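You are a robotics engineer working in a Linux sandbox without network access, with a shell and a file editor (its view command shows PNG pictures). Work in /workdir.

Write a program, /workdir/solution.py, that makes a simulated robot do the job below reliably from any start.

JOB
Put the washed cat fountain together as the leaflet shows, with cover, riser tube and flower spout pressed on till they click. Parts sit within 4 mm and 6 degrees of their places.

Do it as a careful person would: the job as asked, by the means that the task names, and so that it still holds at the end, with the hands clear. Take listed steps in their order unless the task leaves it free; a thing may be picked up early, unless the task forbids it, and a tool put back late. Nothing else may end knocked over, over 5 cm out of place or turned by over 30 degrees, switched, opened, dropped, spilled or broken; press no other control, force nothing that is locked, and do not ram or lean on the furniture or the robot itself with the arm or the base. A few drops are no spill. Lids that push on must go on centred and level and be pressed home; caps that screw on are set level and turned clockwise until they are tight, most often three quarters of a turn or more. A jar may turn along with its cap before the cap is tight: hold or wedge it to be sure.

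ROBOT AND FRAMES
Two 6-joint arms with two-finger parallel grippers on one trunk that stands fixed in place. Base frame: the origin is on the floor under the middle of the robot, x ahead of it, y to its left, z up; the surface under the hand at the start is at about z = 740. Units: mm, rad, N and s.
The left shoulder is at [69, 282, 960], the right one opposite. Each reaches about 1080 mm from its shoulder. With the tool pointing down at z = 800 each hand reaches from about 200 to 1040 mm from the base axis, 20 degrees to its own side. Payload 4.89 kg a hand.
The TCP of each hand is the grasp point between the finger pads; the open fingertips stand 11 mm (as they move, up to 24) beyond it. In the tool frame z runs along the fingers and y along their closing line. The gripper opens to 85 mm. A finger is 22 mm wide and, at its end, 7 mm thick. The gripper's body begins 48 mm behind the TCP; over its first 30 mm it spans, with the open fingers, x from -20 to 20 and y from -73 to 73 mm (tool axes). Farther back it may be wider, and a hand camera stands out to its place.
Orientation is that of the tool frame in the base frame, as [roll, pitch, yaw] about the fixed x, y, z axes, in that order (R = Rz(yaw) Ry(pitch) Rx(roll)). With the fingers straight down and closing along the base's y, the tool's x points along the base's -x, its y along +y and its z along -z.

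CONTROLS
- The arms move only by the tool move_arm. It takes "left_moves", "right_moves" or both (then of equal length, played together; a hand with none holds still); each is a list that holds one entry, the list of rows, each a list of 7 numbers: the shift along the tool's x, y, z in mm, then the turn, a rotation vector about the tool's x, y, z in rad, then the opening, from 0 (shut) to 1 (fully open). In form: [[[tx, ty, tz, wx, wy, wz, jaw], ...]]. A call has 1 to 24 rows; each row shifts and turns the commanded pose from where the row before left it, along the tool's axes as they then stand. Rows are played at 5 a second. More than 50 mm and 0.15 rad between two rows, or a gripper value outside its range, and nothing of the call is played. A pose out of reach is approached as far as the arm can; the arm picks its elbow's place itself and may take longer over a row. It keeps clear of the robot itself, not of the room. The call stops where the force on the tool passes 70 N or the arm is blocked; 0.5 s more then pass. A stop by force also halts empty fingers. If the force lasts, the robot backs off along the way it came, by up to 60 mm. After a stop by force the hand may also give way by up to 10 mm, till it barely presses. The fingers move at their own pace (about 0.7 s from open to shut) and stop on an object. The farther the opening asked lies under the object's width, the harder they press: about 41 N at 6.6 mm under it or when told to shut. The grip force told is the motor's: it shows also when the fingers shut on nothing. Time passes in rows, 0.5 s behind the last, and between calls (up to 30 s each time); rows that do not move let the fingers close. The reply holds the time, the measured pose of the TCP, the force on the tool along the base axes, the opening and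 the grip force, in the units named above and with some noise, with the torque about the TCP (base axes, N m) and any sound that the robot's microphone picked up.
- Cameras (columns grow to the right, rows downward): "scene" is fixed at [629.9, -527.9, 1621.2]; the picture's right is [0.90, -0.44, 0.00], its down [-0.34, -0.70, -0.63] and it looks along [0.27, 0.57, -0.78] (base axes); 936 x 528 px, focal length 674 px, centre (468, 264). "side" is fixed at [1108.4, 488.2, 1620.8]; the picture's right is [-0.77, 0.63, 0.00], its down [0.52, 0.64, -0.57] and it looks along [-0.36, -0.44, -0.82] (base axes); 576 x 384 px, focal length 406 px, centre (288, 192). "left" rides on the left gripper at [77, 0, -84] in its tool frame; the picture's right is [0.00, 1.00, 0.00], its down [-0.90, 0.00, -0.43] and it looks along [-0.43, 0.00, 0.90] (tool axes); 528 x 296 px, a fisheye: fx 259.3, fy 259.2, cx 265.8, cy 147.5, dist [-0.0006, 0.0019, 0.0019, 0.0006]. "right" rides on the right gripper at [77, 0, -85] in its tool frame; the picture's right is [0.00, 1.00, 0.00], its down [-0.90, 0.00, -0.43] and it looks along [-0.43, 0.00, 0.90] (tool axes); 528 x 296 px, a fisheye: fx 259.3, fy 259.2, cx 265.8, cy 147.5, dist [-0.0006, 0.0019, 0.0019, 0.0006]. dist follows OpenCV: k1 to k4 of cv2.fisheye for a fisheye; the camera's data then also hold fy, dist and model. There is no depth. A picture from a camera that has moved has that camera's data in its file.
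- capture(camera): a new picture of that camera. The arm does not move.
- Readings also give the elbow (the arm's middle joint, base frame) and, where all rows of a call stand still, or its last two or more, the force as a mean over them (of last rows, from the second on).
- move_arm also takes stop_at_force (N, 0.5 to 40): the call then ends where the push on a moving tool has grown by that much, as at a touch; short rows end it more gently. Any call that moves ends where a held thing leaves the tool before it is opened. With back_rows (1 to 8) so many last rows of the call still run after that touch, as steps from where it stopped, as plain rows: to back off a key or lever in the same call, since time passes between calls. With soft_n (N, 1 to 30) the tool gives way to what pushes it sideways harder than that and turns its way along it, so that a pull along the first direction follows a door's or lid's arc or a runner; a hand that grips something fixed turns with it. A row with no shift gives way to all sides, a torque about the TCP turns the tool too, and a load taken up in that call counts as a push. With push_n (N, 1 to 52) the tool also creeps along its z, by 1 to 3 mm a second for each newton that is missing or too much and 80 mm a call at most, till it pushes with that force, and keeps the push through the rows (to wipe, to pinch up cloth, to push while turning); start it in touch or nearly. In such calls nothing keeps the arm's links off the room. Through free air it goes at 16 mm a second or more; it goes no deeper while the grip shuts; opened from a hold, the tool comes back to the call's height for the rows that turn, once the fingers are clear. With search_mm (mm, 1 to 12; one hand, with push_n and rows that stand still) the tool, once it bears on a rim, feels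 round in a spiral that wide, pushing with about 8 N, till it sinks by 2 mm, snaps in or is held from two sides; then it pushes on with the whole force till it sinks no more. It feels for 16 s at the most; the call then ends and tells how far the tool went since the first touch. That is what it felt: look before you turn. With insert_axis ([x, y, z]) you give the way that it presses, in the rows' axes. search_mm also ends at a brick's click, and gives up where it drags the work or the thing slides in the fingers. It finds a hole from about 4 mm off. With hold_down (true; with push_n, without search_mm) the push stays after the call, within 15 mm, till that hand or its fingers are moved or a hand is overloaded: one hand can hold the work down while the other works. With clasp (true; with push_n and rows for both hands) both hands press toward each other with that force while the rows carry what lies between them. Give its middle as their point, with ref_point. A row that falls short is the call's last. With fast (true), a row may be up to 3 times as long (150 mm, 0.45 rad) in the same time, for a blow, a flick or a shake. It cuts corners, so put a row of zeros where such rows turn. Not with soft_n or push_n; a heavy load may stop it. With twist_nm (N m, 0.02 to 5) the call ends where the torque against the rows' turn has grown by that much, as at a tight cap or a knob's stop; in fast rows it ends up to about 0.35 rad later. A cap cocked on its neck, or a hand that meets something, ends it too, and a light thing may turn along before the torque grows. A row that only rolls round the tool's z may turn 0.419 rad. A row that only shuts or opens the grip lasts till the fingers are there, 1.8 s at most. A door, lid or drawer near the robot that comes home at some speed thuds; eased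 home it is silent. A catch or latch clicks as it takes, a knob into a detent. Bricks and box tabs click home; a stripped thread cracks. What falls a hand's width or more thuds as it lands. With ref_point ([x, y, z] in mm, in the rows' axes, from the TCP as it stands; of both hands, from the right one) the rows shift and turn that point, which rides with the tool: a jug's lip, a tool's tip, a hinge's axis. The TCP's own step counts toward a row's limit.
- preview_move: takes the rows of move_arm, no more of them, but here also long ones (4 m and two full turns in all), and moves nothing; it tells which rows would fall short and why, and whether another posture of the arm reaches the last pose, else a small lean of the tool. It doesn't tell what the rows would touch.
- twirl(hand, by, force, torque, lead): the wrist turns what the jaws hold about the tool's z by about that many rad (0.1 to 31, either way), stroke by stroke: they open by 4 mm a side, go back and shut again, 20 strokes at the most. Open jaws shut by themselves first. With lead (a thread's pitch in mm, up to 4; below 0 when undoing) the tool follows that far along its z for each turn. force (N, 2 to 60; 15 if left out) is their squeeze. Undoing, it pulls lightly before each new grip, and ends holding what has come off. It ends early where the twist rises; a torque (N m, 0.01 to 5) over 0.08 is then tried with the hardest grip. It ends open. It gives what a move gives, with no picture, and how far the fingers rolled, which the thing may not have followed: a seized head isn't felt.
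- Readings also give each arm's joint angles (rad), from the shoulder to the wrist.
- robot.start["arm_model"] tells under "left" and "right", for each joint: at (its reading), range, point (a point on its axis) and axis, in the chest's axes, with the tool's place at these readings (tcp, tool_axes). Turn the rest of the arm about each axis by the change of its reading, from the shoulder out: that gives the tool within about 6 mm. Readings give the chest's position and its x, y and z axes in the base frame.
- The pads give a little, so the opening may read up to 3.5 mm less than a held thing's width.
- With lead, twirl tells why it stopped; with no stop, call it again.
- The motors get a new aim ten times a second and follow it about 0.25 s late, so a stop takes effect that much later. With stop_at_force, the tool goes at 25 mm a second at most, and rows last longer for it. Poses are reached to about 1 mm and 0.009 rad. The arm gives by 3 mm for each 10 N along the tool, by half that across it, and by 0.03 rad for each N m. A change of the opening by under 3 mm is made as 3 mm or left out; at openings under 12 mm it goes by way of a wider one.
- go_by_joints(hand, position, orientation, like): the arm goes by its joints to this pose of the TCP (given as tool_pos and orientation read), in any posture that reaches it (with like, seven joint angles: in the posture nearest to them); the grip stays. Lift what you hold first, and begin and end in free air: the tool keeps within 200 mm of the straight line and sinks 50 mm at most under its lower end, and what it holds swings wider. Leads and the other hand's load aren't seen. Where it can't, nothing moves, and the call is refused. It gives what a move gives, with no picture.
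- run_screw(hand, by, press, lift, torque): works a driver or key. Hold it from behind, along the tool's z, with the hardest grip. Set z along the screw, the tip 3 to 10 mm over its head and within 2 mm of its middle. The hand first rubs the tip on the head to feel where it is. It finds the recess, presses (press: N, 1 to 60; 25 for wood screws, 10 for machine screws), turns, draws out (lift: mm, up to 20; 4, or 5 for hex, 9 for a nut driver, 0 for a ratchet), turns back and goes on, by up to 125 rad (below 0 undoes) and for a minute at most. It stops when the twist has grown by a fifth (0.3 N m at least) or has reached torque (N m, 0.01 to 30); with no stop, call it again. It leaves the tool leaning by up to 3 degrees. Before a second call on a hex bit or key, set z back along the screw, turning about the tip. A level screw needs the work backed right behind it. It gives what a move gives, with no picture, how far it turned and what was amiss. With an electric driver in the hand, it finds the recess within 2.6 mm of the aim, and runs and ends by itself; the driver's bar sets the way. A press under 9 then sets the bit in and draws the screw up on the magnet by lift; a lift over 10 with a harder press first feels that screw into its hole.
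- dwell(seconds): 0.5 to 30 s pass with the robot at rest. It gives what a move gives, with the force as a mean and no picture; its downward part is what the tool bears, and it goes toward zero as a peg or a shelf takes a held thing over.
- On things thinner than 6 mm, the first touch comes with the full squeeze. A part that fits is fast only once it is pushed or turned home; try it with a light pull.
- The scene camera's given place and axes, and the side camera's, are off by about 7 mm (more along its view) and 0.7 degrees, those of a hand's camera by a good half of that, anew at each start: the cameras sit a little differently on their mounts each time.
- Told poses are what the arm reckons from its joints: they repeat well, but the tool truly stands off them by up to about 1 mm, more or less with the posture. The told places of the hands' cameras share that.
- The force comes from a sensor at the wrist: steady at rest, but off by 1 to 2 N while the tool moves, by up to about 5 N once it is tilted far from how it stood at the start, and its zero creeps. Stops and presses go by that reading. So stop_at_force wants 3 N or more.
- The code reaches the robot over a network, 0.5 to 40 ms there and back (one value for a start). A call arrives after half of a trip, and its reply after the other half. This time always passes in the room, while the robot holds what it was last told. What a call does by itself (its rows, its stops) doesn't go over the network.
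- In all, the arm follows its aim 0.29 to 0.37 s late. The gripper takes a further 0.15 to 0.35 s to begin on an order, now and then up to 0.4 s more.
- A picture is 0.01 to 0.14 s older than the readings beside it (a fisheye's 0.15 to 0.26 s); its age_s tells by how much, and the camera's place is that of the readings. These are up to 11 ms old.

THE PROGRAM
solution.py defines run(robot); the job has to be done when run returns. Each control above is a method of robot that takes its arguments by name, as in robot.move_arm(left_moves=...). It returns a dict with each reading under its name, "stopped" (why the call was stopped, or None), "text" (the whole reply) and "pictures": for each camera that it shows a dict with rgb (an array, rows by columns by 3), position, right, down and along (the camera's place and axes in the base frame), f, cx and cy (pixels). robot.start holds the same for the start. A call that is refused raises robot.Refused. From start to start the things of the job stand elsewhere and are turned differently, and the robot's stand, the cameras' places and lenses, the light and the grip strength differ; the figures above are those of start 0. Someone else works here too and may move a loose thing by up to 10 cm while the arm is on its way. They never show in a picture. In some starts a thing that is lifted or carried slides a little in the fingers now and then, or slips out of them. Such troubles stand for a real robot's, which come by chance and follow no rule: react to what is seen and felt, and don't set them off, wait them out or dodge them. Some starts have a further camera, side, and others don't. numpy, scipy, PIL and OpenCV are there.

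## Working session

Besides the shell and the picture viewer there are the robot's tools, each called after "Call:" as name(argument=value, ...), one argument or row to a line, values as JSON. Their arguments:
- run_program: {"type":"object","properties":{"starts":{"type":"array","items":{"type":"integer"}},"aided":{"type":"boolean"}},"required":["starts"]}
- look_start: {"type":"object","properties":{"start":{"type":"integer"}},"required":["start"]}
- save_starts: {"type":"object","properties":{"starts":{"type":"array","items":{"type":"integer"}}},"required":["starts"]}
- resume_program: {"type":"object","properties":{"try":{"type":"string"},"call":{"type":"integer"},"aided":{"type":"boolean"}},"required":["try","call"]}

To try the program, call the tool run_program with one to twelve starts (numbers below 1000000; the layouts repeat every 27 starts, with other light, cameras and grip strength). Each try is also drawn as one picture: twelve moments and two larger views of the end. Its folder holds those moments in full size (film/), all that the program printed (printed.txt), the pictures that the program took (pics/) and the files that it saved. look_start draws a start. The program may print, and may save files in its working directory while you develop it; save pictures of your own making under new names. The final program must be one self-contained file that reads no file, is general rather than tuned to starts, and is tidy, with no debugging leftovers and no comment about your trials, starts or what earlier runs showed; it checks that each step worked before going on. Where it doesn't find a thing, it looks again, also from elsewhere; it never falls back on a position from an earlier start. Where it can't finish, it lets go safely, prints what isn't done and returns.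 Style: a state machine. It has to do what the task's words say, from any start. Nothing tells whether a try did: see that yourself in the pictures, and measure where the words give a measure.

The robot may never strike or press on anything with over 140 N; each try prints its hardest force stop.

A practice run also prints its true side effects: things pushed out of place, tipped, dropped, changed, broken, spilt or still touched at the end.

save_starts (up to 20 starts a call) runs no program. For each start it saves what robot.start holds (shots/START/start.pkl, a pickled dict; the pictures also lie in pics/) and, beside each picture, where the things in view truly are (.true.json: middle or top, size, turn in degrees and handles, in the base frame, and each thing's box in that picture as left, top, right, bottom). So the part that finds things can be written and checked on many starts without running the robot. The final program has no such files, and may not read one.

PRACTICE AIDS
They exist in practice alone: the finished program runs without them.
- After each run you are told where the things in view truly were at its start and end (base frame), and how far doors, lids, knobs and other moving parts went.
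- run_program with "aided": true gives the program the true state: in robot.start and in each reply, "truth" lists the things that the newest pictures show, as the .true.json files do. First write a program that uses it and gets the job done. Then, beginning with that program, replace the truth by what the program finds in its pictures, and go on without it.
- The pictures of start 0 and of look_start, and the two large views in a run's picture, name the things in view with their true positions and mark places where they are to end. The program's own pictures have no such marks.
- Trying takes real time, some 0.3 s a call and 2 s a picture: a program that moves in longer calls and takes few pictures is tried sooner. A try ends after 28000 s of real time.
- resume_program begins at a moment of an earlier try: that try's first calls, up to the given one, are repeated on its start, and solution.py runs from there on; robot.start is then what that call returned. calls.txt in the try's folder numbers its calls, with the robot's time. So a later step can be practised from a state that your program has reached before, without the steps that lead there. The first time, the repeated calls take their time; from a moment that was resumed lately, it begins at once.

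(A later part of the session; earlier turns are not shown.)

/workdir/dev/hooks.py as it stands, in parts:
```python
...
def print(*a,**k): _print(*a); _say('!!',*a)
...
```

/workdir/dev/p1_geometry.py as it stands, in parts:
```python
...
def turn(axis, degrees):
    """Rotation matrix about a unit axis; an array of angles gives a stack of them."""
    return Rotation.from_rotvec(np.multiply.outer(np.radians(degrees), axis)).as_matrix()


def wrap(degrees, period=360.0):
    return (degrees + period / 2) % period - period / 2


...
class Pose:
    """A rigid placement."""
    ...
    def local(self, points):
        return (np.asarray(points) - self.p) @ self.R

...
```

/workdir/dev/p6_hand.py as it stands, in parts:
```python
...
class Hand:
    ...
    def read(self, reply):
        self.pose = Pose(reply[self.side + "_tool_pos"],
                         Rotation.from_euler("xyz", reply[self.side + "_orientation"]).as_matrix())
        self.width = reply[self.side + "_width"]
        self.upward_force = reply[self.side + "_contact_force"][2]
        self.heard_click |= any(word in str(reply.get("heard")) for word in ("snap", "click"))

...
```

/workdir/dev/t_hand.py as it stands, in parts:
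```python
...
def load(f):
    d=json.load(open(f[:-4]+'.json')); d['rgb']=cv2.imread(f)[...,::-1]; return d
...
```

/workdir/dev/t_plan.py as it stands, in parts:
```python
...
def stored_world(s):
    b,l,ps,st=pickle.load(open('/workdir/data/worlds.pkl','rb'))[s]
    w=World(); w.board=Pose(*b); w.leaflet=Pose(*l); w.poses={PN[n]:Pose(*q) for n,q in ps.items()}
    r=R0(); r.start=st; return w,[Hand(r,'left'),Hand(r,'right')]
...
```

View /workdir/v/m.png

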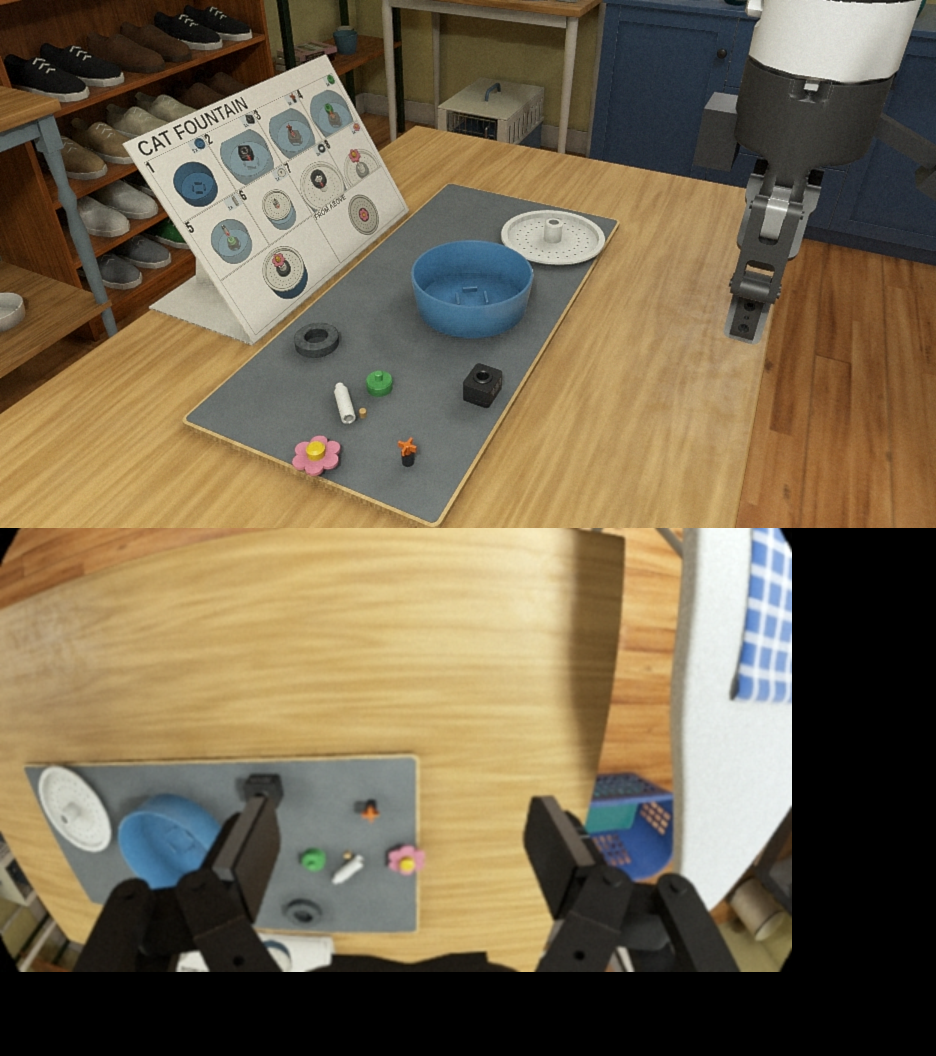

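```bash
cd /workdir/dev && cat > /tmp/a.py <<'EOF'
exec(open('/workdir/dev/t_plan.py').read())
np.set_printoptions(precision=0)
names=set()
for s in range(27):
    w,h=stored_world(s); T=pickle.load(open(f'/workdir/data/survey{s}.pkl','rb'))[2]
    for f in glob.glob(f'/workdir/shots/{s}/pics/*.true.json'):
        j=json.load(open(f)); 
        for t in (j if isinstance(j,list) else j.get('things',[])): T.setdefault(t['name'],t)
    names|=set(T)
    B=w.board if abs(wrap(w.board.yaw+90))<45 else w.board@Pose(R=turn(Z,180))
    out=[]
    for k in ('tea towel','ironing board'):
        if k in T: out.append('%s %s %s %s'%(k[:4],B.local(np.array(T[k]['centre'])),T[k].get('size') or '','%.0f'%wrap(T[k]['yaw']-B.yaw-90) if T[k].get('yaw') is not None else ''))
    print(s,B.p,'%.0f'%B.yaw,*out)
print(names)
EOF
python /tmp/a.py; grep -l 'leant on' ../runs/*/log.txt
```

```text
0 [861.  51. 740.] -85 tea  [-785. -444.  142.]  
1 [859.  -4. 740.] -88 tea  [-785. -446.  142.]  
2 [855. -56. 740.] -92 tea  [-785. -446.  142.]   iron [-783. -546. -301.] [1251.0, 380.0, 881.0] 0
3 [829. -16. 740.] -86 tea  [-805. -430.  142.]  
4 [ 832. -109.  740.] -96 tea  [-784. -446.  142.]   iron [-782. -547. -301.] [1251.0, 380.0, 881.0] 0
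5 [864. -26. 740.] -89 tea  [-778. -455.  142.]   iron [-776. -556. -301.] [1251.0, 380.0, 881.0] 0
6 [871.  32. 740.] -85 tea  [-780. -454.  142.]  
7 [868.  -8. 740.] -88 tea  [-779. -454.  142.]   iron [-777. -554. -301.] [1251.0, 380.0, 881.0] 0
8 [839.   5. 740.] -89 tea  [-780. -453.  142.]  
9 [907.  62. 740.] -87 tea  [-782. -451.  142.]  
10 [842. -61. 740.] -96 tea  [-778. -456.  142.]   iron [-775. -556. -301.] [1251.0, 380.0, 881.0] 0
11 [849.  22. 740.] -86 tea  [-784. -446.  142.]  
12 [850. -55. 740.] -93 tea  [-784. -447.  142.]   iron [-782. -547. -301.] [1251.0, 380.0, 881.0] 0
13 [845. -68. 740.] -92 tea  [-779. -454.  142.]   iron [-776. -554. -301.] [1251.0, 380.0, 881.0] 0
14 [847. -62. 740.] -91 tea  [-783. -448.  142.]   iron [-783. -548. -301.] [1251.0, 380.0, 881.0] 0
15 [858.   9. 740.] -86 tea  [-783. -448.  142.]  
16 [817. -87. 740.] -95 tea  [-778. -455.  142.]   iron [-774. -555. -301.] [1251.0, 380.0, 881.0] 1
17 [857.  44. 740.] -88 tea  [-778. -456.  142.]  
18 [864.  17. 740.] -86 tea  [-780. -454.  142.]  
19 [836. -50. 740.] -92 tea  [-784. -446.  142.]   iron [-783. -546. -301.] [1251.0, 380.0, 881.0] 0
20 [822. 161. 740.] -83
21 [839.  83. 740.] -85
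22 [811.  -6. 740.] -87
23 [885. 137. 740.] -85
24 [829.  27. 740.] -86 tea  [-787. -424.  142.]  
25 [930.  81. 740.] -88 tea  [-784. -446.  142.]  
26 [844.  81. 740.] -87 tea  [-740. -465.  142.]  
{'riser tube', 'impeller cover', 'fountain pump', 'cat fountain leaflet', 'pump impeller', 'flower spout', 'fountain basin', 'drying board', 'ironing board', 'drinking dish', 'carbon filter ring', 'tea towel'}
../runs/025_start25/log.txt
```

```bash
cd /workdir/dev; ls; wc -l p*.py hooks.py; cat build.sh; cat p0_head.py p1_geometry.py p2_shapes.py
```

```text
base0.py
build.sh
crop.py
hooks.py
lg.sh
lib.py
mont.py
p0_head.py
p1_geometry.py
p2_shapes.py
p3_vision.py
p3_vision_b.py
p4_arm.py
p5_world.py
p6_hand.py
p7_plan.py
p8_job.py
solution_017_dev.txt
sub.py
sum.py
t_9.py
t_a.py
t_bias.py
t_ch.py
t_dims.py
t_events.py
t_find.py
t_flip.py
t_geo.py
t_geo2.py
t_hand.py
t_inhand.py
t_kin.py
t_lf.py
t_lf2.py
t_mc.py
t_panel.py
t_plan.py
t_ring.py
t_scores.py
t_seat.py
t_sv.py
t_worlds.py
    1 p0_head.py
  219 p1_geometry.py
  100 p2_shapes.py
  257 p3_vision.py
   78 p3_vision_b.py
   85 p4_arm.py
  321 p5_world.py
  163 p6_hand.py
  199 p7_plan.py
  379 p8_job.py
   83 hooks.py
 1885 total
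#!/bin/bash
cd /workdir
cat dev/p0_*.py dev/p1_*.py dev/p2_*.py dev/p3_vision.py dev/p3_vision_b.py dev/p[4-9]_*.py > solution.py
[ "$1" = final ] || cat dev/hooks.py >> solution.py
[ -z "$EXTRA" ] || echo "$EXTRA" >> solution.py
python -c "import ast,sys; ast.parse(open('solution.py').read())" && wc -l solution.py
"""Put the cat fountain together as its leaflet shows."""
import copy
import math
from dataclasses import dataclass
from functools import cached_property
from itertools import chain

import cv2
import numpy as np
from scipy.spatial.transform import Rotation

X, Y, Z = np.eye(3)
TABLE_Z = 740.0
TABLE_AREA = ((330, -700), (1400, 700))
UPRIGHT = (0, 0)                        # as (tilt, spin); see lying()
AT_REST = (3, 3, 0.4, 0.5, 0.5, 8)      # how far a thing on a known floor may be off its guessed pose


# --------------------------------------------------------------------------
# Frames (lengths in mm, angles in degrees unless named otherwise)
# --------------------------------------------------------------------------

def turn(axis, degrees):
    """Rotation matrix about a unit axis; an array of angles gives a stack of them."""
    return Rotation.from_rotvec(np.multiply.outer(np.radians(degrees), axis)).as_matrix()


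def wrap(degrees, period=360.0):
    return (degrees + period / 2) % period - period / 2


def unit(v):
    return v / np.maximum(np.linalg.norm(v, axis=-1, keepdims=True), 1e-9)


def bearing(v):
    return np.degrees(np.arctan2(v[..., 1], v[..., 0]))


def attitude(yaw, pitch):
    """Tool axes with a level closing line. Pitch 0 points straight down; a positive
    pitch swings the fingers toward the yaw direction, away from the hand's camera."""
    return turn(Z, yaw) @ turn(Y, -np.asarray(pitch, float)) @ np.diag([-1.0, 1.0, -1.0])


class Pose:
    """A rigid placement."""

    def __init__(self, p=(0, 0, 0), R=np.eye(3)):
        self.p, self.R = np.array(p, float), np.array(R, float)

    def __matmul__(self, other):
        return Pose(self.apply(other.p), self.R @ other.R)

    def inverse(self):
        return Pose(-self.p @ self.R, self.R.T)

    def apply(self, points):
        return np.asarray(points) @ self.R.T + self.p

    def local(self, points):
        return (np.asarray(points) - self.p) @ self.R

    def shifted(self, by):
        return Pose(self.p + by, self.R)

    @property
    def axis(self):
        return self.R[:, 2]

    @property
    def tilt(self):
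        return math.degrees(math.acos(np.clip(self.R[2, 2], -1, 1)))

    @property
    def yaw(self):
        return float(bearing(self.R[:, 0]))


# --------------------------------------------------------------------------
# Shapes: used to find things in pictures and to keep the arms clear of them
# --------------------------------------------------------------------------

class Section:
    """Flat polygons with their signed distance held in a raster."""

    def __init__(self, polygons, cell=0.25, margin=80.0):
        self.polygons = [np.array(p, float) for p in polygons]
        corners = np.vstack(self.polygons)
        self.cell, self.low, self.high = cell, corners.min(0) - margin, corners.max(0) + margin
        inside = np.zeros(((self.high - self.low) / cell + 2).astype(int)[::-1], np.uint8)
        for polygon in self.polygons:
            cv2.fillPoly(inside, [np.rint((polygon - self.low) / cell).astype(np.int32)], 1)
        self.raster = cell * (cv2.distanceTransform(1 - inside, cv2.DIST_L2, 5)
                              - cv2.distanceTransform(inside, cv2.DIST_L2, 5) + inside)

    def distance(self, u, v):
        cu, cv = np.clip(u, self.low[0], self.high[0]), np.clip(v, self.low[1], self.high[1])
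        d = self.raster[((cv - self.low[1]) / self.cell + 0.5).astype(int),
                        ((cu - self.low[0]) / self.cell + 0.5).astype(int)]
        return np.where(d > 0, np.sqrt(d * d + (u - cu) ** 2 + (v - cv) ** 2), d)


def along_line(a, b, spacing):
    """Evenly spaced points inside a segment, each with the segment's direction."""
    a, b = np.asarray(a, float), np.asarray(b, float)
    n = max(1, round(np.linalg.norm(b - a) / spacing))
    return a + np.outer((np.arange(n) + 0.5) / n, b - a), np.tile(unit(b - a), (n, 1))


class Lathe:
    """A solid turned about z from a closed (radius, height) profile."""

    def __init__(self, colour, profile):
        self.colour, self.profile = colour, np.array(profile, float)
        self.section = Section([self.profile, self.profile * (-1, 1)])
        r, z = self.profile.T
        self.hull = np.vstack([np.c_[r * math.cos(a), r * math.sin(a), z]
                               for a in np.radians(range(0, 360, 15))])

    def distance(self, points):
        return self.section.distance(np.hypot(points[..., 0], points[..., 1]), points[..., 2])

    def edges(self, eye, spacing):
        """Rims, and the flanks' contour lines as seen from the eye."""
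        for (r, z), (r2, z2) in zip(self.profile, np.roll(self.profile, -1, 0)):
            if r > 0:
                a = np.linspace(0, 2 * math.pi, max(12, round(2 * math.pi * r / spacing)), endpoint=False)
                yield (np.c_[r * np.cos(a), r * np.sin(a), np.full_like(a, z)],
                       np.c_[-np.sin(a), np.cos(a), 0 * a])
            if r > 0 and z2 - z > 2:
                cosine = (r + (eye[2] - z) * (r2 - r) / (z2 - z)) / max(math.hypot(*eye[:2]), 1e-6)
                for side in (-1, 1) if abs(cosine) < 1 else ():
                    a = math.atan2(eye[1], eye[0]) + side * math.acos(cosine)
                    out = np.array([math.cos(a), math.sin(a), 0])
                    yield along_line(r * out + z * Z, r2 * out + z2 * Z, spacing)


class Prism:
    """Flat polygons drawn out along z."""

    def __init__(self, colour, polygons, bottom, top, cell=0.25):
        self.colour, self.bottom, self.top = colour, bottom, top
        self.section = Section(polygons, cell)
        flat = np.vstack(self.section.polygons)
        self.hull = np.vstack([np.c_[flat, np.full(len(flat), z)] for z in (bottom, top)])

    def distance(self, points):
        d = self.section.distance(points[..., 0], points[..., 1])
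        h = np.maximum(self.bottom - points[..., 2], points[..., 2] - self.top)
        return np.where((d > 0) & (h > 0), np.hypot(d, h), np.maximum(d, h))

    def edges(self, eye, spacing):
        """Both outlines, and the upright edges that are sharp or form a contour."""
        for polygon in self.section.polygons:
            sides = np.roll(polygon, -1, 0) - polygon
            ends = np.cumsum(np.linalg.norm(sides, axis=1))
            at = np.arange(spacing / 2, ends[-1], spacing)
            k, ways = np.searchsorted(ends, at), unit(sides)
            flat = polygon[k] + sides[k] - (ends[k] - at)[:, None] * ways[k]
            for z in (self.bottom, self.top):
                yield np.c_[flat, np.full(len(k), z)], np.c_[ways[k], np.zeros(len(k))]
            facing = np.sum((eye[:2] - polygon) * ways[:, ::-1] * (1, -1), 1) > 0
            sharp = np.sum(ways * np.roll(ways, 1, 0), 1) < 0.6
            for corner in polygon[sharp | (facing != np.roll(facing, 1))]:
                yield along_line((*corner, self.bottom), (*corner, self.top), spacing)


class Shape:
    """A thing made of solids, with its origin under its middle and z up."""

    def __init__(self, *solids):
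        self.solids = solids
        self.hull = np.vstack([s.hull for s in solids])
        self.middle = (self.hull.min(0) + self.hull.max(0)) / 2
        self.radius = np.linalg.norm(self.hull - self.middle, axis=1).max()
        self.height = self.hull[:, 2].max()
        self.round = all(isinstance(s, Lathe) for s in solids)

    def distance(self, points):
        return np.min([s.distance(points) for s in self.solids], 0)

    def first_hit(self, eye, through, step=0.8):
        """For rays from the eye: how far past each point the shape is first met, and which solid."""
        way = unit(through - eye)
        nearest = np.sum((self.middle - through) * way, 1)
        travel = nearest - self.radius
        solid = np.full(len(through), -1)
        live = np.arange(len(through))
        while len(live):
            d = np.array([s.distance(through[live] + travel[live, None] * way[live]) for s in self.solids])
            hit = d.min(0) < -0.1
            solid[live[hit]] = d.argmin(0)[hit]
            travel[live[~hit]] += np.maximum(d.min(0)[~hit], step)
            live = live[~hit & (travel[live] < nearest[live] + self.radius)]
        return np.where(solid >= 0, travel, np.inf), solid


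def lying(yaw, tilt, spin):
    """The axes of a thing that is spun about its own z, then tipped toward the yaw direction."""
    return turn(Z, yaw) @ turn(Y, tilt) @ turn(Z, spin)


def resting(shape, R, xy, floor):
    """The pose of a shape, turned by R, that touches a floor with its middle over xy."""
    middle = R @ shape.middle
    return Pose((xy[0] - middle[0], xy[1] - middle[1], floor - (shape.hull @ R[2]).min()), R)


def rectangle(length, width, corner=0.0, centre=(0, 0)):
    """An anticlockwise rectangle with rounded corners."""
    angles = np.radians(np.linspace(0, 90, 6) if corner else [45])
    return np.array([(centre[0] + sx * (length / 2 - corner) + corner * math.cos(a + k * math.pi / 2),
                      centre[1] + sy * (width / 2 - corner) + corner * math.sin(a + k * math.pi / 2))
                     for k, (sx, sy) in enumerate(((1, 1), (-1, 1), (-1, -1), (1, -1))) for a in angles])


def repeated(points, times):
    """Flat points repeated evenly round the origin."""
    return np.vstack([np.array(points) @ turn(Z, 360 * k / times)[:2, :2].T for k in range(times)])


def petal(centre, radius, spread):
    a = np.radians(np.linspace(-spread, spread, 14, endpoint=False))
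    return np.c_[centre + radius * np.cos(a), radius * np.sin(a)]


# --------------------------------------------------------------------------
# The things of the job
# --------------------------------------------------------------------------

@dataclass(frozen=True)
class Grip:
    """A place to hold a part: on its axis, with the fingers closing across it (roll 0) or along it (90)."""
    height: float
    width: float
    yaw: float = 0.0
    roll: float = 0.0


@dataclass(frozen=True, eq=False)
class Part:
    """A part of the fountain: how it looks, how it is held and where it goes."""
    name: str
    shape: Shape
    patches: tuple          # (colour, size, height) of the patches by which it stands out from above
    likely: float           # the share of its outline that has to show to take it as found
    period: float = 0.0     # the turn after which it looks the same; 0 if it is round
    rests: tuple = ()       # (tilt, spin) of the ways it can lie other than upright
    grips: tuple = ()
    base: "Part" = None     # the part it goes on
    height: float = 0.0     # of its foot over that part's foot
    keyed: bool = False     # it has to be turned like its base
    lead: float = 0.0       # how far over its place it stops if it lands on a rim
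    drop: float = 0.0       # it slides the last so many mm home by its own weight
    clicks: bool = False


BASIN = Part("basin", Shape(
    Lathe("blue", [(0, 0), (79, 0), (85.8, 57.3), (82.4, 58), (74.5, 6), (0, 6)])),
    patches=(("blue", 170, 40),), likely=0.5)
PUMP_SEAT = Shape(Prism("lit", [rectangle(2.8, 20, centre=(x, 0)) for x in (-24.8, 24.8)]
                        + [rectangle(28, 2.8, centre=(0, y)) for y in (-20.8, 20.8)], 6, 12.8))

PUMP = Part("pump", Shape(
    Prism("dark", [rectangle(43.8, 35.8, 4)], 0, 26),
    Lathe("dark", [(7.8, 26), (11, 26), (11, 29), (7.8, 29)]),
    Lathe("black", [(0, 26), (7.8, 26), (7.8, 28.9), (0, 28.9)])),
    patches=(("black", 44, 20),), likely=0.5, period=180, rests=((90, 90), (90, 0), (180, 0)),
    grips=(Grip(18, 35.8), Grip(18, 43.8, yaw=90), Grip(10, 35.8), Grip(10, 43.8, yaw=90)),
    base=BASIN, height=6.0, keyed=True, lead=6.8)

IMPELLER = Part("impeller", Shape(
    Lathe("dark", [(0, 0), (6.8, 0), (6.8, 21), (0, 21)]),
    Prism("orange", [repeated([(10.4, -1.5), (10.4, 1.5), (4.2, 1.5), (1.5, 4.2)], 4)], 21.5, 28.8)),
    patches=(("orange", 20, 22),), likely=0.4, period=90, rests=((86, 45), (180, 0)),
    grips=(Grip(25, 17, yaw=45), Grip(14.7, 29.4, yaw=45, roll=90), Grip(9, 13.6, yaw=45)),
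    base=PUMP, height=8.0, lead=22.0, drop=9.0)

COVER = Part("cover", Shape(
    Lathe("green", [(11.5, 0.3), (15.8, 0.3), (15.8, 14.2), (14.6, 15.4), (4.7, 15.4), (4.7, 25), (0, 25),
                    (0, 12), (11.5, 12)])),
    patches=(("green", 32, 14),), likely=0.5, rests=((90, 0), (137, 0), (180, 0)),
    grips=(Grip(9, 31.6), Grip(12.5, 25, roll=90)), base=PUMP, height=26.0, lead=10.0, clicks=True)

TUBE = Part("riser tube", Shape(
    Lathe("white", [(5.3, 0), (8.1, 0), (8.1, 50), (5, 50), (5, 58.8), (0, 58.8), (0, 11), (5.3, 11)])),
    patches=(("white", 28, 12), ("white", 16, 52)), likely=0.56, rests=((90, 0),),
    grips=(Grip(28, 16), Grip(39, 16), Grip(29.4, 58.8, roll=90)), base=COVER, height=15.5, lead=10.0, clicks=True)

DISH = Part("dish", Shape(
    Lathe("white", [(8.7, 0), (77, 0), (79, 8), (86, 8), (86, 10.9), (76, 10.9), (74.2, 3.2), (15, 3.2),
                    (15, 33.4), (13.8, 34.9), (8.7, 34.9)])),
    patches=(("white", 170, 8), ("white", 170, 60)), likely=0.7,
    grips=(Grip(24, 30),), base=TUBE, height=2.5, lead=10.0)

RING = Part("filter ring", Shape(
    Lathe("dark", [(16.2, 0.6), (28.6, 0.9), (28.6, 15.2), (16.3, 16)])),
    patches=(("black", 56, 10),), likely=0.46, rests=((90, 0),),
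    grips=(Grip(9.5, 57.6), Grip(8, 16, roll=90)), base=DISH, height=3.0, lead=12.0)

FLOWER = Part("flower spout", Shape(
    Lathe("pink", [(5.3, 0), (12, 0), (12, 11), (0, 11), (0, 10), (5.3, 10)]),
    Prism("pink", [repeated(petal(16.6, 9.9, 85), 6)], 11, 14.5),
    Lathe("yellow", [(0, 14.5), (10, 14.5), (10, 23.5), (7.7, 26), (0, 26)])),
    patches=(("pink", 50, 14),), likely=0.48, period=60, rests=((42, 30), (145, 30), (180, 0)),
    grips=(Grip(13, 52, yaw=30),), base=DISH, height=48.5, lead=8.0, clicks=True)

LEAFLET_ORDER = (PUMP, IMPELLER, COVER, TUBE, DISH, RING, FLOWER)
PLAINEST_FIRST = (BASIN, DISH, FLOWER, COVER, IMPELLER, PUMP, RING, TUBE)

TRAYS = {BASIN: (80.0, 6.0), DISH: (76.0, 3.0)}      # radius and height of the floors that things can fall on

BOARD = Shape(Prism("grey", [rectangle(690, 330)], 0, 9.6, cell=1.0))
BOARD_RIM = Shape(Prism("grey", [rectangle(706, 346)], -10, 9.6, cell=1.0))
PEG = Shape(Lathe("orange", [(0, 0), (6, 0), (6, 10), (0, 10)]))
PEG_ON_BOARD = Pose((-250, -20, 9.6))
LEAFLET = Shape(Prism("white", [rectangle(420, 306)], 0, 1, cell=1.0))
LEAFLET_ROOM = Shape(Prism("white", [rectangle(490, 326)], -20, 6, cell=1.0))
LEAFLET_LEAN = 60.0
```

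```bash
cd /workdir/dev; cat p4_arm.py p5_world.py
```

```text
# --------------------------------------------------------------------------
# Arms
# --------------------------------------------------------------------------

def tip_reach(width):
    """How far the fingertips stand beyond the TCP at an opening."""
    return 24.0 - 13.0 * (np.clip(width, 0, 85) / 85.0) ** 2.2


class Linkage:
    """Closed-form elbow-up kinematics of one arm, sized from the robot's own arm model."""

    def __init__(self, model, chest):
        point, axis = np.array(model["point"]), np.array(model["axis"])
        across = axis[1]

        def in_plane(v):
            return np.linalg.norm(v - (v @ across) * across)

        self.shoulder = point[0] + chest
        self.upper, self.fore = in_plane(point[3] - point[1]), in_plane(point[4] - point[3])
        self.upper_offset, self.wrist_offset = (point[[1, 5]] - point[0]) @ across
        self.wrist = (point[6] - point[5]) @ axis[5] * np.sign(axis[5] @ (point[6] - point[5]))
        self.tool = (np.array(model["tcp"]) - point[5]) @ np.array(model["tool_axes"])[2]
        self.roll_limit = math.degrees(min(np.abs(model["range"][6])))

    def solve(self, p, R):
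        """For stacked tool poses: the slack in reach, the wrist's roll and points along the links."""
        z = R[:, :, 2]
        centre = p - self.tool * z
        out = centre - self.shoulder
        heading = np.radians(bearing(out)) - np.arcsin(np.clip(self.wrist_offset / np.hypot(*out[:, :2].T), -1, 1))
        ahead = np.c_[np.cos(heading), np.sin(heading), 0 * heading]
        across = np.cross(Z, ahead)
        link = unit(np.cross(z, across))
        wrist = centre - self.wrist * link
        forward, up = np.sum((wrist - self.shoulder) * ahead, 1), wrist[:, 2] - self.shoulder[2]
        span = np.hypot(forward, up)
        rise = np.arctan2(up, forward) + np.arccos(np.clip(
            (span ** 2 + self.upper ** 2 - self.fore ** 2) / (2 * span * self.upper), -1, 1))
        elbow = self.shoulder + self.upper * (np.cos(rise)[:, None] * ahead + np.sin(rise)[:, None] * Z)
        roll = np.degrees(np.arctan2(np.sum(link * R[:, :, 1], 1), -np.sum(link * R[:, :, 0], 1)))
        upper_side = self.upper_offset * across
        joints = np.stack([self.shoulder + upper_side, elbow + upper_side, elbow,
                           wrist - self.wrist_offset * across, wrist, centre], 1)
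        return self.upper + self.fore - span, roll, joints

    def body(self, p, R):
        """Spheres (x, y, z, radius) over the links, for stacked tool poses."""
        shoulder, elbow_side, elbow, forearm_end, wrist, centre = self.solve(p, R)[2].transpose(1, 0, 2)
        links = ((shoulder, elbow_side, 10, 56), (elbow_side + 0.15 * (elbow_side - elbow), elbow, 4, 64),
                 (elbow, forearm_end, 10, 46), (forearm_end, wrist, 4, 48),
                 (wrist + 0.25 * (wrist - centre), centre, 3, 48),
                 (centre - 25 * R[:, :, 2], p - 150 * R[:, :, 2], 4, 44))
        return np.concatenate([np.dstack([np.linspace(a, b, n, axis=1), np.full((len(p), n), r)])
                               for a, b, n, r in links], 1)


def finger_spheres(width):
    """Spheres (x, y, z, radius) over both fingers, in the tool's axes."""
    tip, half = tip_reach(width), width / 2
    one = [(x, half + 3.5, tip - 2.8 - back, 3.5) for x in np.linspace(-8, 8, 5) for back in np.arange(0, 34, 4.5)]
    one += [(x, half + 8, tip - back, 6) for x in (-4, 4) for back in (12, 20, 28)]
    knuckle = np.array([half + 12, tip - 44])
    outer = np.array([half + 21, tip - 57])
    for a, b, r in ((knuckle, (13, -78), 10), (outer, (44 + 0.3 * half, -82), 13)):
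        one += [(x, *q, r) for q in np.linspace(a, b, 4) for x in (-9, 9)]
    return np.vstack([one, np.array(one) * (1, -1, 1, 1)])


PALM_SPHERES = np.array(
    [(0, y, -88, 32) for y in (-14, 14)] + [(0, 0, z, 41) for z in (-110, -135)]
    + [(-42, y, z, 19) for y in (-10, 10) for z in (-108, -130)])
BODY_SPHERES = np.vstack([PALM_SPHERES, (83, 0, -97, 24), (64, 0, -116, 11), (48, 0, -128, 11)])
CAMERA_AT = np.array([77.0, 0.0, -84.0])
CAMERA_AIM = unit(np.array([-0.36, 0.0, 0.93]))
FULL_OPENING = 85.0


def carried(spheres, p, R):
    """Spheres given in the tool's axes, placed at stacked tool poses."""
    centres = p[:, None] + spheres[:, :3] @ R.transpose(0, 2, 1)
    return np.dstack([centres, np.broadcast_to(spheres[:, 3], centres.shape[:2])])


# --------------------------------------------------------------------------
# What is where
# --------------------------------------------------------------------------

class World:
    """The known poses of the board, the leaflet and the parts."""

    def __init__(self):
        self.board = self.leaflet = None
        self.poses = {}
        self.last_seen = {}
        self.mounted = [BASIN]
        self.unsure = set()         # parts that need a close look before they are taken
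        self.decoys = []            # (part, point) where a close look showed that it isn't
        self.trouble = []           # stances of a hand in which something went wrong

    def parts(self, without=None):
        return [(part.shape, pose) for part, pose in self.poses.items() if part is not without]

    def obstacles(self, without=None):
        ribs = [(PUMP_SEAT, self.poses[BASIN])] if BASIN in self.poses else []
        return [(LEAFLET_ROOM, self.leaflet), (PEG, self.board @ PEG_ON_BOARD)] + ribs + self.parts(without)

    def floor(self, xy, part):
        """The height on which a part would rest at (..., 2) places."""
        on_board = BOARD_RIM.distance(self.board.local(np.insert(xy, 2, TABLE_Z, -1))) < -3
        height = TABLE_Z + BOARD.height * on_board
        for tray, (radius, rise) in TRAYS.items():
            if tray in self.poses and part not in TRAYS:
                inside = np.linalg.norm(xy - self.poses[tray].p[:2], axis=-1) < radius
                height = np.where(inside, self.poses[tray].p[2] + rise, height)
        return height

    def supports(self, xy, part):
        """The heights of the floors and of the other parts' tops on which a part near xy could lie."""
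        around = np.r_[xy, 0] + square_of_shifts(0.5 * part.shape.radius, 3)
        heights = set(self.floor(around[:, :2], part))
        for other, pose in self.poses.items():
            if other is not part and other.shape.distance(pose.local(around + self.top(other) * Z)).min() < 4:
                heights.add(self.top(other))
        return heights

    def headroom(self, spheres):
        """The least gap between each stack of spheres and the table or the board."""
        return np.minimum(np.min(spheres[..., 2] - spheres[..., 3], 1) - TABLE_Z,
                          clearance(spheres, [(BOARD_RIM, self.board)]))

    def top(self, *parts):
        return max(self.poses[part].apply(part.shape.hull)[:, 2].max() for part in parts)

    def seat(self, part):
        """Where a part belongs, given where its base is."""
        base = self.poses[part.base]
        return Pose(base.p + part.height * Z, turn(Z, base.yaw))

    def seated(self, part):
        """Whether a part is known to sit in its place."""
        pose, seat = self.poses[part], self.seat(part)
        square = not part.keyed or abs(wrap(pose.yaw - seat.yaw, part.period)) < 6
        return square and pose.tilt < 6 and np.linalg.norm(pose.p - seat.p) < 4

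    def mount(self, part):
        """Count a seated part as a piece of the fountain."""
        pose = self.poses[part]
        self.poses[part] = Pose((*pose.p[:2], self.seat(part).p[2]), turn(Z, pose.yaw))
        self.mounted.append(part)
        self.trouble.clear()

    def lay_out(self, views):
        """Find the board, the leaflet and the basin."""
        board = find_board(views)
        leaflet = find_leaflet(views, board.pose)
        if min(board.score, leaflet.score) < 0.25:
            return False
        self.leaflet = leaflet.pose
        self.board = board.pose @ Pose(R=turn(Z, 0 if board.pose.local(leaflet.pose.p)[1] > 0 else 180))
        if BASIN not in self.poses:
            match = locate(BASIN, views, self)
            if match.score > 0.6 * BASIN.likely:
                self.poses[BASIN] = match.pose
        return BASIN in self.poses

    def lose(self, part):
        """Forget where a part is; with the basin, what is mounted in it."""
        for gone in self.mounted if part is BASIN else [part]:
            if gone in self.poses:
                self.last_seen[gone] = self.poses.pop(gone)
        self.unsure.add(part)

    def rule_out(self, part):
        """Forget where a part is, and don't take it to be there again."""
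        self.decoys.append((part, self.poses.pop(part).apply(part.shape.middle)))
        self.unsure.add(part)

    def ruled_out(self, part, pose):
        middle = pose.apply(part.shape.middle)
        return any(other is part and np.linalg.norm(middle - point) < 20 for other, point in self.decoys)

    def missing(self):
        return [part for part in PLAINEST_FIRST if part not in self.poses]

    def check_loose_parts(self, view, without=None):
        """Forget the loose parts that a view should show but doesn't; tells whether all were there."""
        before = len(self.poses)
        for part, pose in list(self.poses.items()):
            if part not in (*self.mounted, without) and np.linalg.norm(pose.p - view.pose.p) < 380:
                match = self.refit(part, [view])
                if match.seen > 0.7 and match.score < 0.55 * part.likely:
                    self.lose(part)
        return len(self.poses) == before

    def take_stock(self, views, held, strictness=1.0):
        """Look in some views for the missing parts, other than the one in the hand."""
        for part in self.missing():
            if part is BASIN or part not in (*self.mounted, held):
                if part.base is self.mounted[-1] and part.base in self.poses and self.seen_seated(part, views[-1]):
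                    continue
                match = locate(part, views, self)
                if match.proves(part, strictness):
                    self.poses[part] = match.pose
                    if not match.proves(part):
                        self.unsure.add(part)
                    if part is BASIN:
                        self.restore_fountain(views)

    def restore_fountain(self, views):
        """Carry what is mounted in the basin over to where the basin now stands."""
        for part in self.mounted[1:]:
            self.poses[part] = self.last_seen[part].shifted(self.poses[BASIN].p - self.last_seen[BASIN].p)
        if PUMP not in self.mounted:
            self.measure_pump_seat(views)

    def measure_pump_seat(self, views):
        """Find how the basin is turned from the ribs on its floor; tells whether they showed."""
        foot = self.poses[BASIN].p
        views = nearest_views(foot, views, 3)
        guesses = [Pose(foot, turn(Z, yaw)) for yaw in range(0, PUMP.period, 4)]
        guess = search(PUMP_SEAT, guesses, views, square_of_shifts(1.5, 0.75), self.parts())[0][1]
        match = fit(PUMP_SEAT, guess, views, AT_REST, things=self.parts(), reaches=(3, 2))
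        if match.score > 0.25:
            self.poses[BASIN] = Pose(foot, turn(Z, match.pose.yaw))
        return match.score > 0.25

    def refit(self, part, views):
        return fit(part.shape, self.poses[part], views, AT_REST, things=self.parts(without=part), reaches=(4, 3, 2))

    def still_there(self, part, views):
        """Update a loose part's pose from close views, or forget it; tells whether the last shows it unmoved."""
        before, as_before = self.poses[part], self.refit(part, views[-1:])
        match = examine(part, before.apply(part.shape.middle)[:2], 12, views[-1:], self)
        moved = bool(match.pose) and stray(part.shape, turned_like(part, match.pose, before), before) > 6
        if as_before.evidence + 8 * moved > match.evidence:
            match, moved = as_before, False
        if not match.proves(part, 1.0 if moved else 0.7):
            self.lose(part)
            return False
        self.poses[part] = turned_like(part, match.pose, before)
        if moved:
            self.unsure.add(part)
            return False
        if (match := self.refit(part, views)).proves(part):
            self.poses[part] = match.pose
        return True

    def sideways_shift(self, part, reach, views, least_seen):
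        """How far a mounted part stands beside its known place, or None if it doesn't show there."""
        before = self.poses[part].p
        match = examine(part, before[:2], reach, views, self, before[2])
        if match.score < 0.8 * part.likely:
            return None
        from_above = all(view.looks_down_on(before + part.shape.height * Z) for view in views)
        return (match.pose.p - before) * (X + Y) * (from_above and match.seen > least_seen)

    def track_fountain(self, views):
        """Follow a small shift of what is put together so far; tells whether it showed."""
        shift = self.sideways_shift(DISH if DISH in self.mounted else BASIN, 5, views, 0.25)
        for part in self.mounted if shift is not None else ():
            self.poses[part] = self.poses[part].shifted(shift)
        return shift is not None

    def measure_base(self, part, views):
        """Measure what a part goes on, as far as that shows."""
        if part.base is BASIN:
            self.measure_pump_seat(views)
        elif (shift := self.sideways_shift(part.base, 3, views, 0.1)) is not None:
            self.poses[part.base] = self.poses[part.base].shifted(shift)

    def seen_seated(self, part, view):
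        """Whether a view shows a part upright in its place."""
        seat = self.seat(part).p
        match = examine(part, seat[:2], 4, [view], self, seat[2])
        if match.proves(part):
            self.poses[part] = match.pose
        return match.proves(part) and self.seated(part)


def turned_like(part, pose, other):
    """Of the poses in which a part looks the same, the one nearest to another."""
    twist = bearing(pose.R.T @ other.R[:, 0])
    return pose @ Pose(R=turn(Z, twist - wrap(twist, part.period) if part.period else twist))


def stray(shape, a, b):
    """How far any point of a shape lies apart in two poses."""
    return np.linalg.norm(a.apply(shape.hull) - b.apply(shape.hull), axis=1).max()


def clearance(spheres, things, enough=25.0):
    """The least gap between each stack of (x, y, z, radius) spheres and some placed shapes."""
    gaps = np.full(spheres.shape[:2], enough)
    for shape, pose in things:
        hull = pose.apply(shape.hull)
        margin = spheres[..., 3:] + enough
        near = np.all((spheres[..., :3] > hull.min(0) - margin) & (spheres[..., :3] < hull.max(0) + margin), -1)
        if near.any():
            gaps[near] = np.minimum(gaps[near], shape.distance(pose.local(spheres[near, :3])) - spheres[near, 3])
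    return gaps.min(1)


def find_board(views):
    chart = Chart(views, *TABLE_AREA, cell=10.0)
    return fit(BOARD, chart.panel(BOARD, TABLE_Z), views, (15, 15, 0.1, 0.01, 0.01, 3), reaches=(12, 6, 3))


def find_leaflet(views, board):
    """The leaflet faces the board from one of its long sides."""
    behind = resting(LEAFLET, turn(X, LEAFLET_LEAN), (0, 262), 0)
    guesses = [board @ Pose(R=turn(Z, side + skew)) @ behind for side in (0, 180) for skew in (-1.2, 0, 1.2)]
    shifts = square_of_shifts(170, 4)
    shifts = shifts[np.abs(shifts[:, 1]) < 40] @ board.R.T
    guess = search(LEAFLET, guesses, views, shifts)[0][1]
    return fit(LEAFLET, guess, views, (10, 10, 0.1, 0.01, 0.01, 2), reaches=(6, 3))


def nearest_views(point, views, count):
    """The closest views that show a point."""
    good = [v for v in views if v.shows(v.project(point), 12)]
    return sorted(good, key=lambda v: np.linalg.norm(v.pose.p - point) + 300 * v.hidden(point[None])[0])[:count]


def resting_poses(part, rest, xy, floor):
    """A part lying in one way over xy, turned every way round."""
    yaws = np.arange(0, 360, 15) if rest[0] % 180 else np.arange(0, part.period or 1, 12)
    return [resting(part.shape, lying(yaw, *rest), xy, floor) for yaw in yaws]


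def examine(part, xy, reach, views, world, upright_on=None):
    """The best match for a part within reach of xy: resting somehow, or upright at a given height."""
    floor = float(world.floor(xy, part)) if upright_on is None else upright_on
    views = nearest_views(np.r_[xy, floor + part.shape.middle[2]], views, 2)
    if not views:
        return Match()
    shifts = square_of_shifts(reach, 1.3 * np.linalg.norm(views[0].pose.p - np.r_[xy, floor]) / views[0].focal[0])
    others, matches = world.parts(without=part), []
    for rest in (UPRIGHT, *part.rests) if upright_on is None else [UPRIGHT]:
        for _, guess in search(part.shape, resting_poses(part, rest, xy, floor), views, shifts, others)[:3]:
            matches.append(fit(part.shape, guess, views, AT_REST, things=others, reaches=(4, 3, 2)))
    return max(matches, key=lambda match: match.evidence)


def examine_leaning(part, xy, views, world):
    """The best match for a part near xy that may lean or lie on something; needs views from several sides."""
    shape, others, matches = part.shape, world.parts(without=part), [Match()]
    scale = max(1.0, shape.radius / 30)
    coarse = [view.coarser(scale) for view in views]
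    spread = (3 * scale, 3 * scale, 3 * scale, 8, 8, 8)
    for floor in world.supports(xy, part) if views else ():
        for rest in (UPRIGHT, *part.rests):
            guesses = resting_poses(part, rest, xy, floor)
            for _, pose in search(shape, guesses, coarse, scale * square_of_shifts(12, 1.2), others)[:2]:
                for lean in (22, 15, 9):
                    guesses = [resting(shape, turn(axis, lean) @ pose.R, pose.apply(shape.middle), floor)
                               for axis in (0 * Z, X, -X, Y, -Y, Z, -Z)]
                    pose = search(shape, guesses, coarse, scale * square_of_shifts(7, 1), others)[0][1]
                pose = fit(shape, pose, coarse, spread, things=others).pose
                matches.append(fit(shape, pose, views, spread, things=others, reaches=(4, 2)))
    return max(matches, key=lambda match: match.evidence)


def likely_places(part, views, world):
    """Where to look for a part: where it was, then where its colour stands out on or near the board."""
    if part in world.last_seen:
        yield world.last_seen[part].apply(part.shape.middle)[:2], 12
    corners = world.board.apply(BOARD.hull)[:, :2]
    for colour, size, height in part.patches:
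        chart = Chart(views, corners.min(0) - 130, corners.max(0) + 130, cell=max(2.5, size / 20))
        cells = np.insert(chart.xy, 2, TABLE_Z, -1)
        chance = np.interp(BOARD.distance(world.board.local(cells)), (0, 60, 160), (1.0, 0.8, 0.3))
        before = world.leaflet.local(cells)
        chance[(before[..., 2] < 8) & (np.abs(before[..., 0]) < LEAFLET_ROOM.hull[:, 0].max())] = 0
        for other, pose in world.poses.items():
            if other not in TRAYS or other.shape.solids[0].colour == colour:
                chance[chart.footprint(pose.apply(other.shape.hull))] = 0
        for xy in chart.spots(colour, world.floor(chart.xy, part) + height, size, 5, chance):
            yield xy, 9 + size / 12


def locate(part, views, world):
    """The best match for a part whose place isn't known."""
    best = Match()
    for xy, reach in likely_places(part, views, world):
        match = examine(part, xy, reach, [view for view in views if view.looks_down_on(np.r_[xy, TABLE_Z])], world)
        if match.score > best.score and match.seen > 0.4 and not world.ruled_out(part, match.pose):
            best = match
        if best.score > part.likely + 0.15:
            break
    if best.pose and not best.proves(part) and part in world.unsure:
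        middle = best.pose.apply(part.shape.middle)
        if len(near := nearest_views(middle, views, 3)) == 3:
            return examine_leaning(part, middle[:2], near, world)
    return best


def fit_mount(mount, views, world):
    """Find a camera's mount and the basin's place together."""
    xy = world.poses[BASIN].p[:2]
    guess = Pose((*xy, world.floor(xy, BASIN)))
    mount.error = np.zeros(6)
    return fit(BASIN.shape, guess, views, (6, 6, 0.05, 0.3, 0.3, 0.1), mount=mount, reaches=(14, 10, 7, 5, 3, 2, 2))
```

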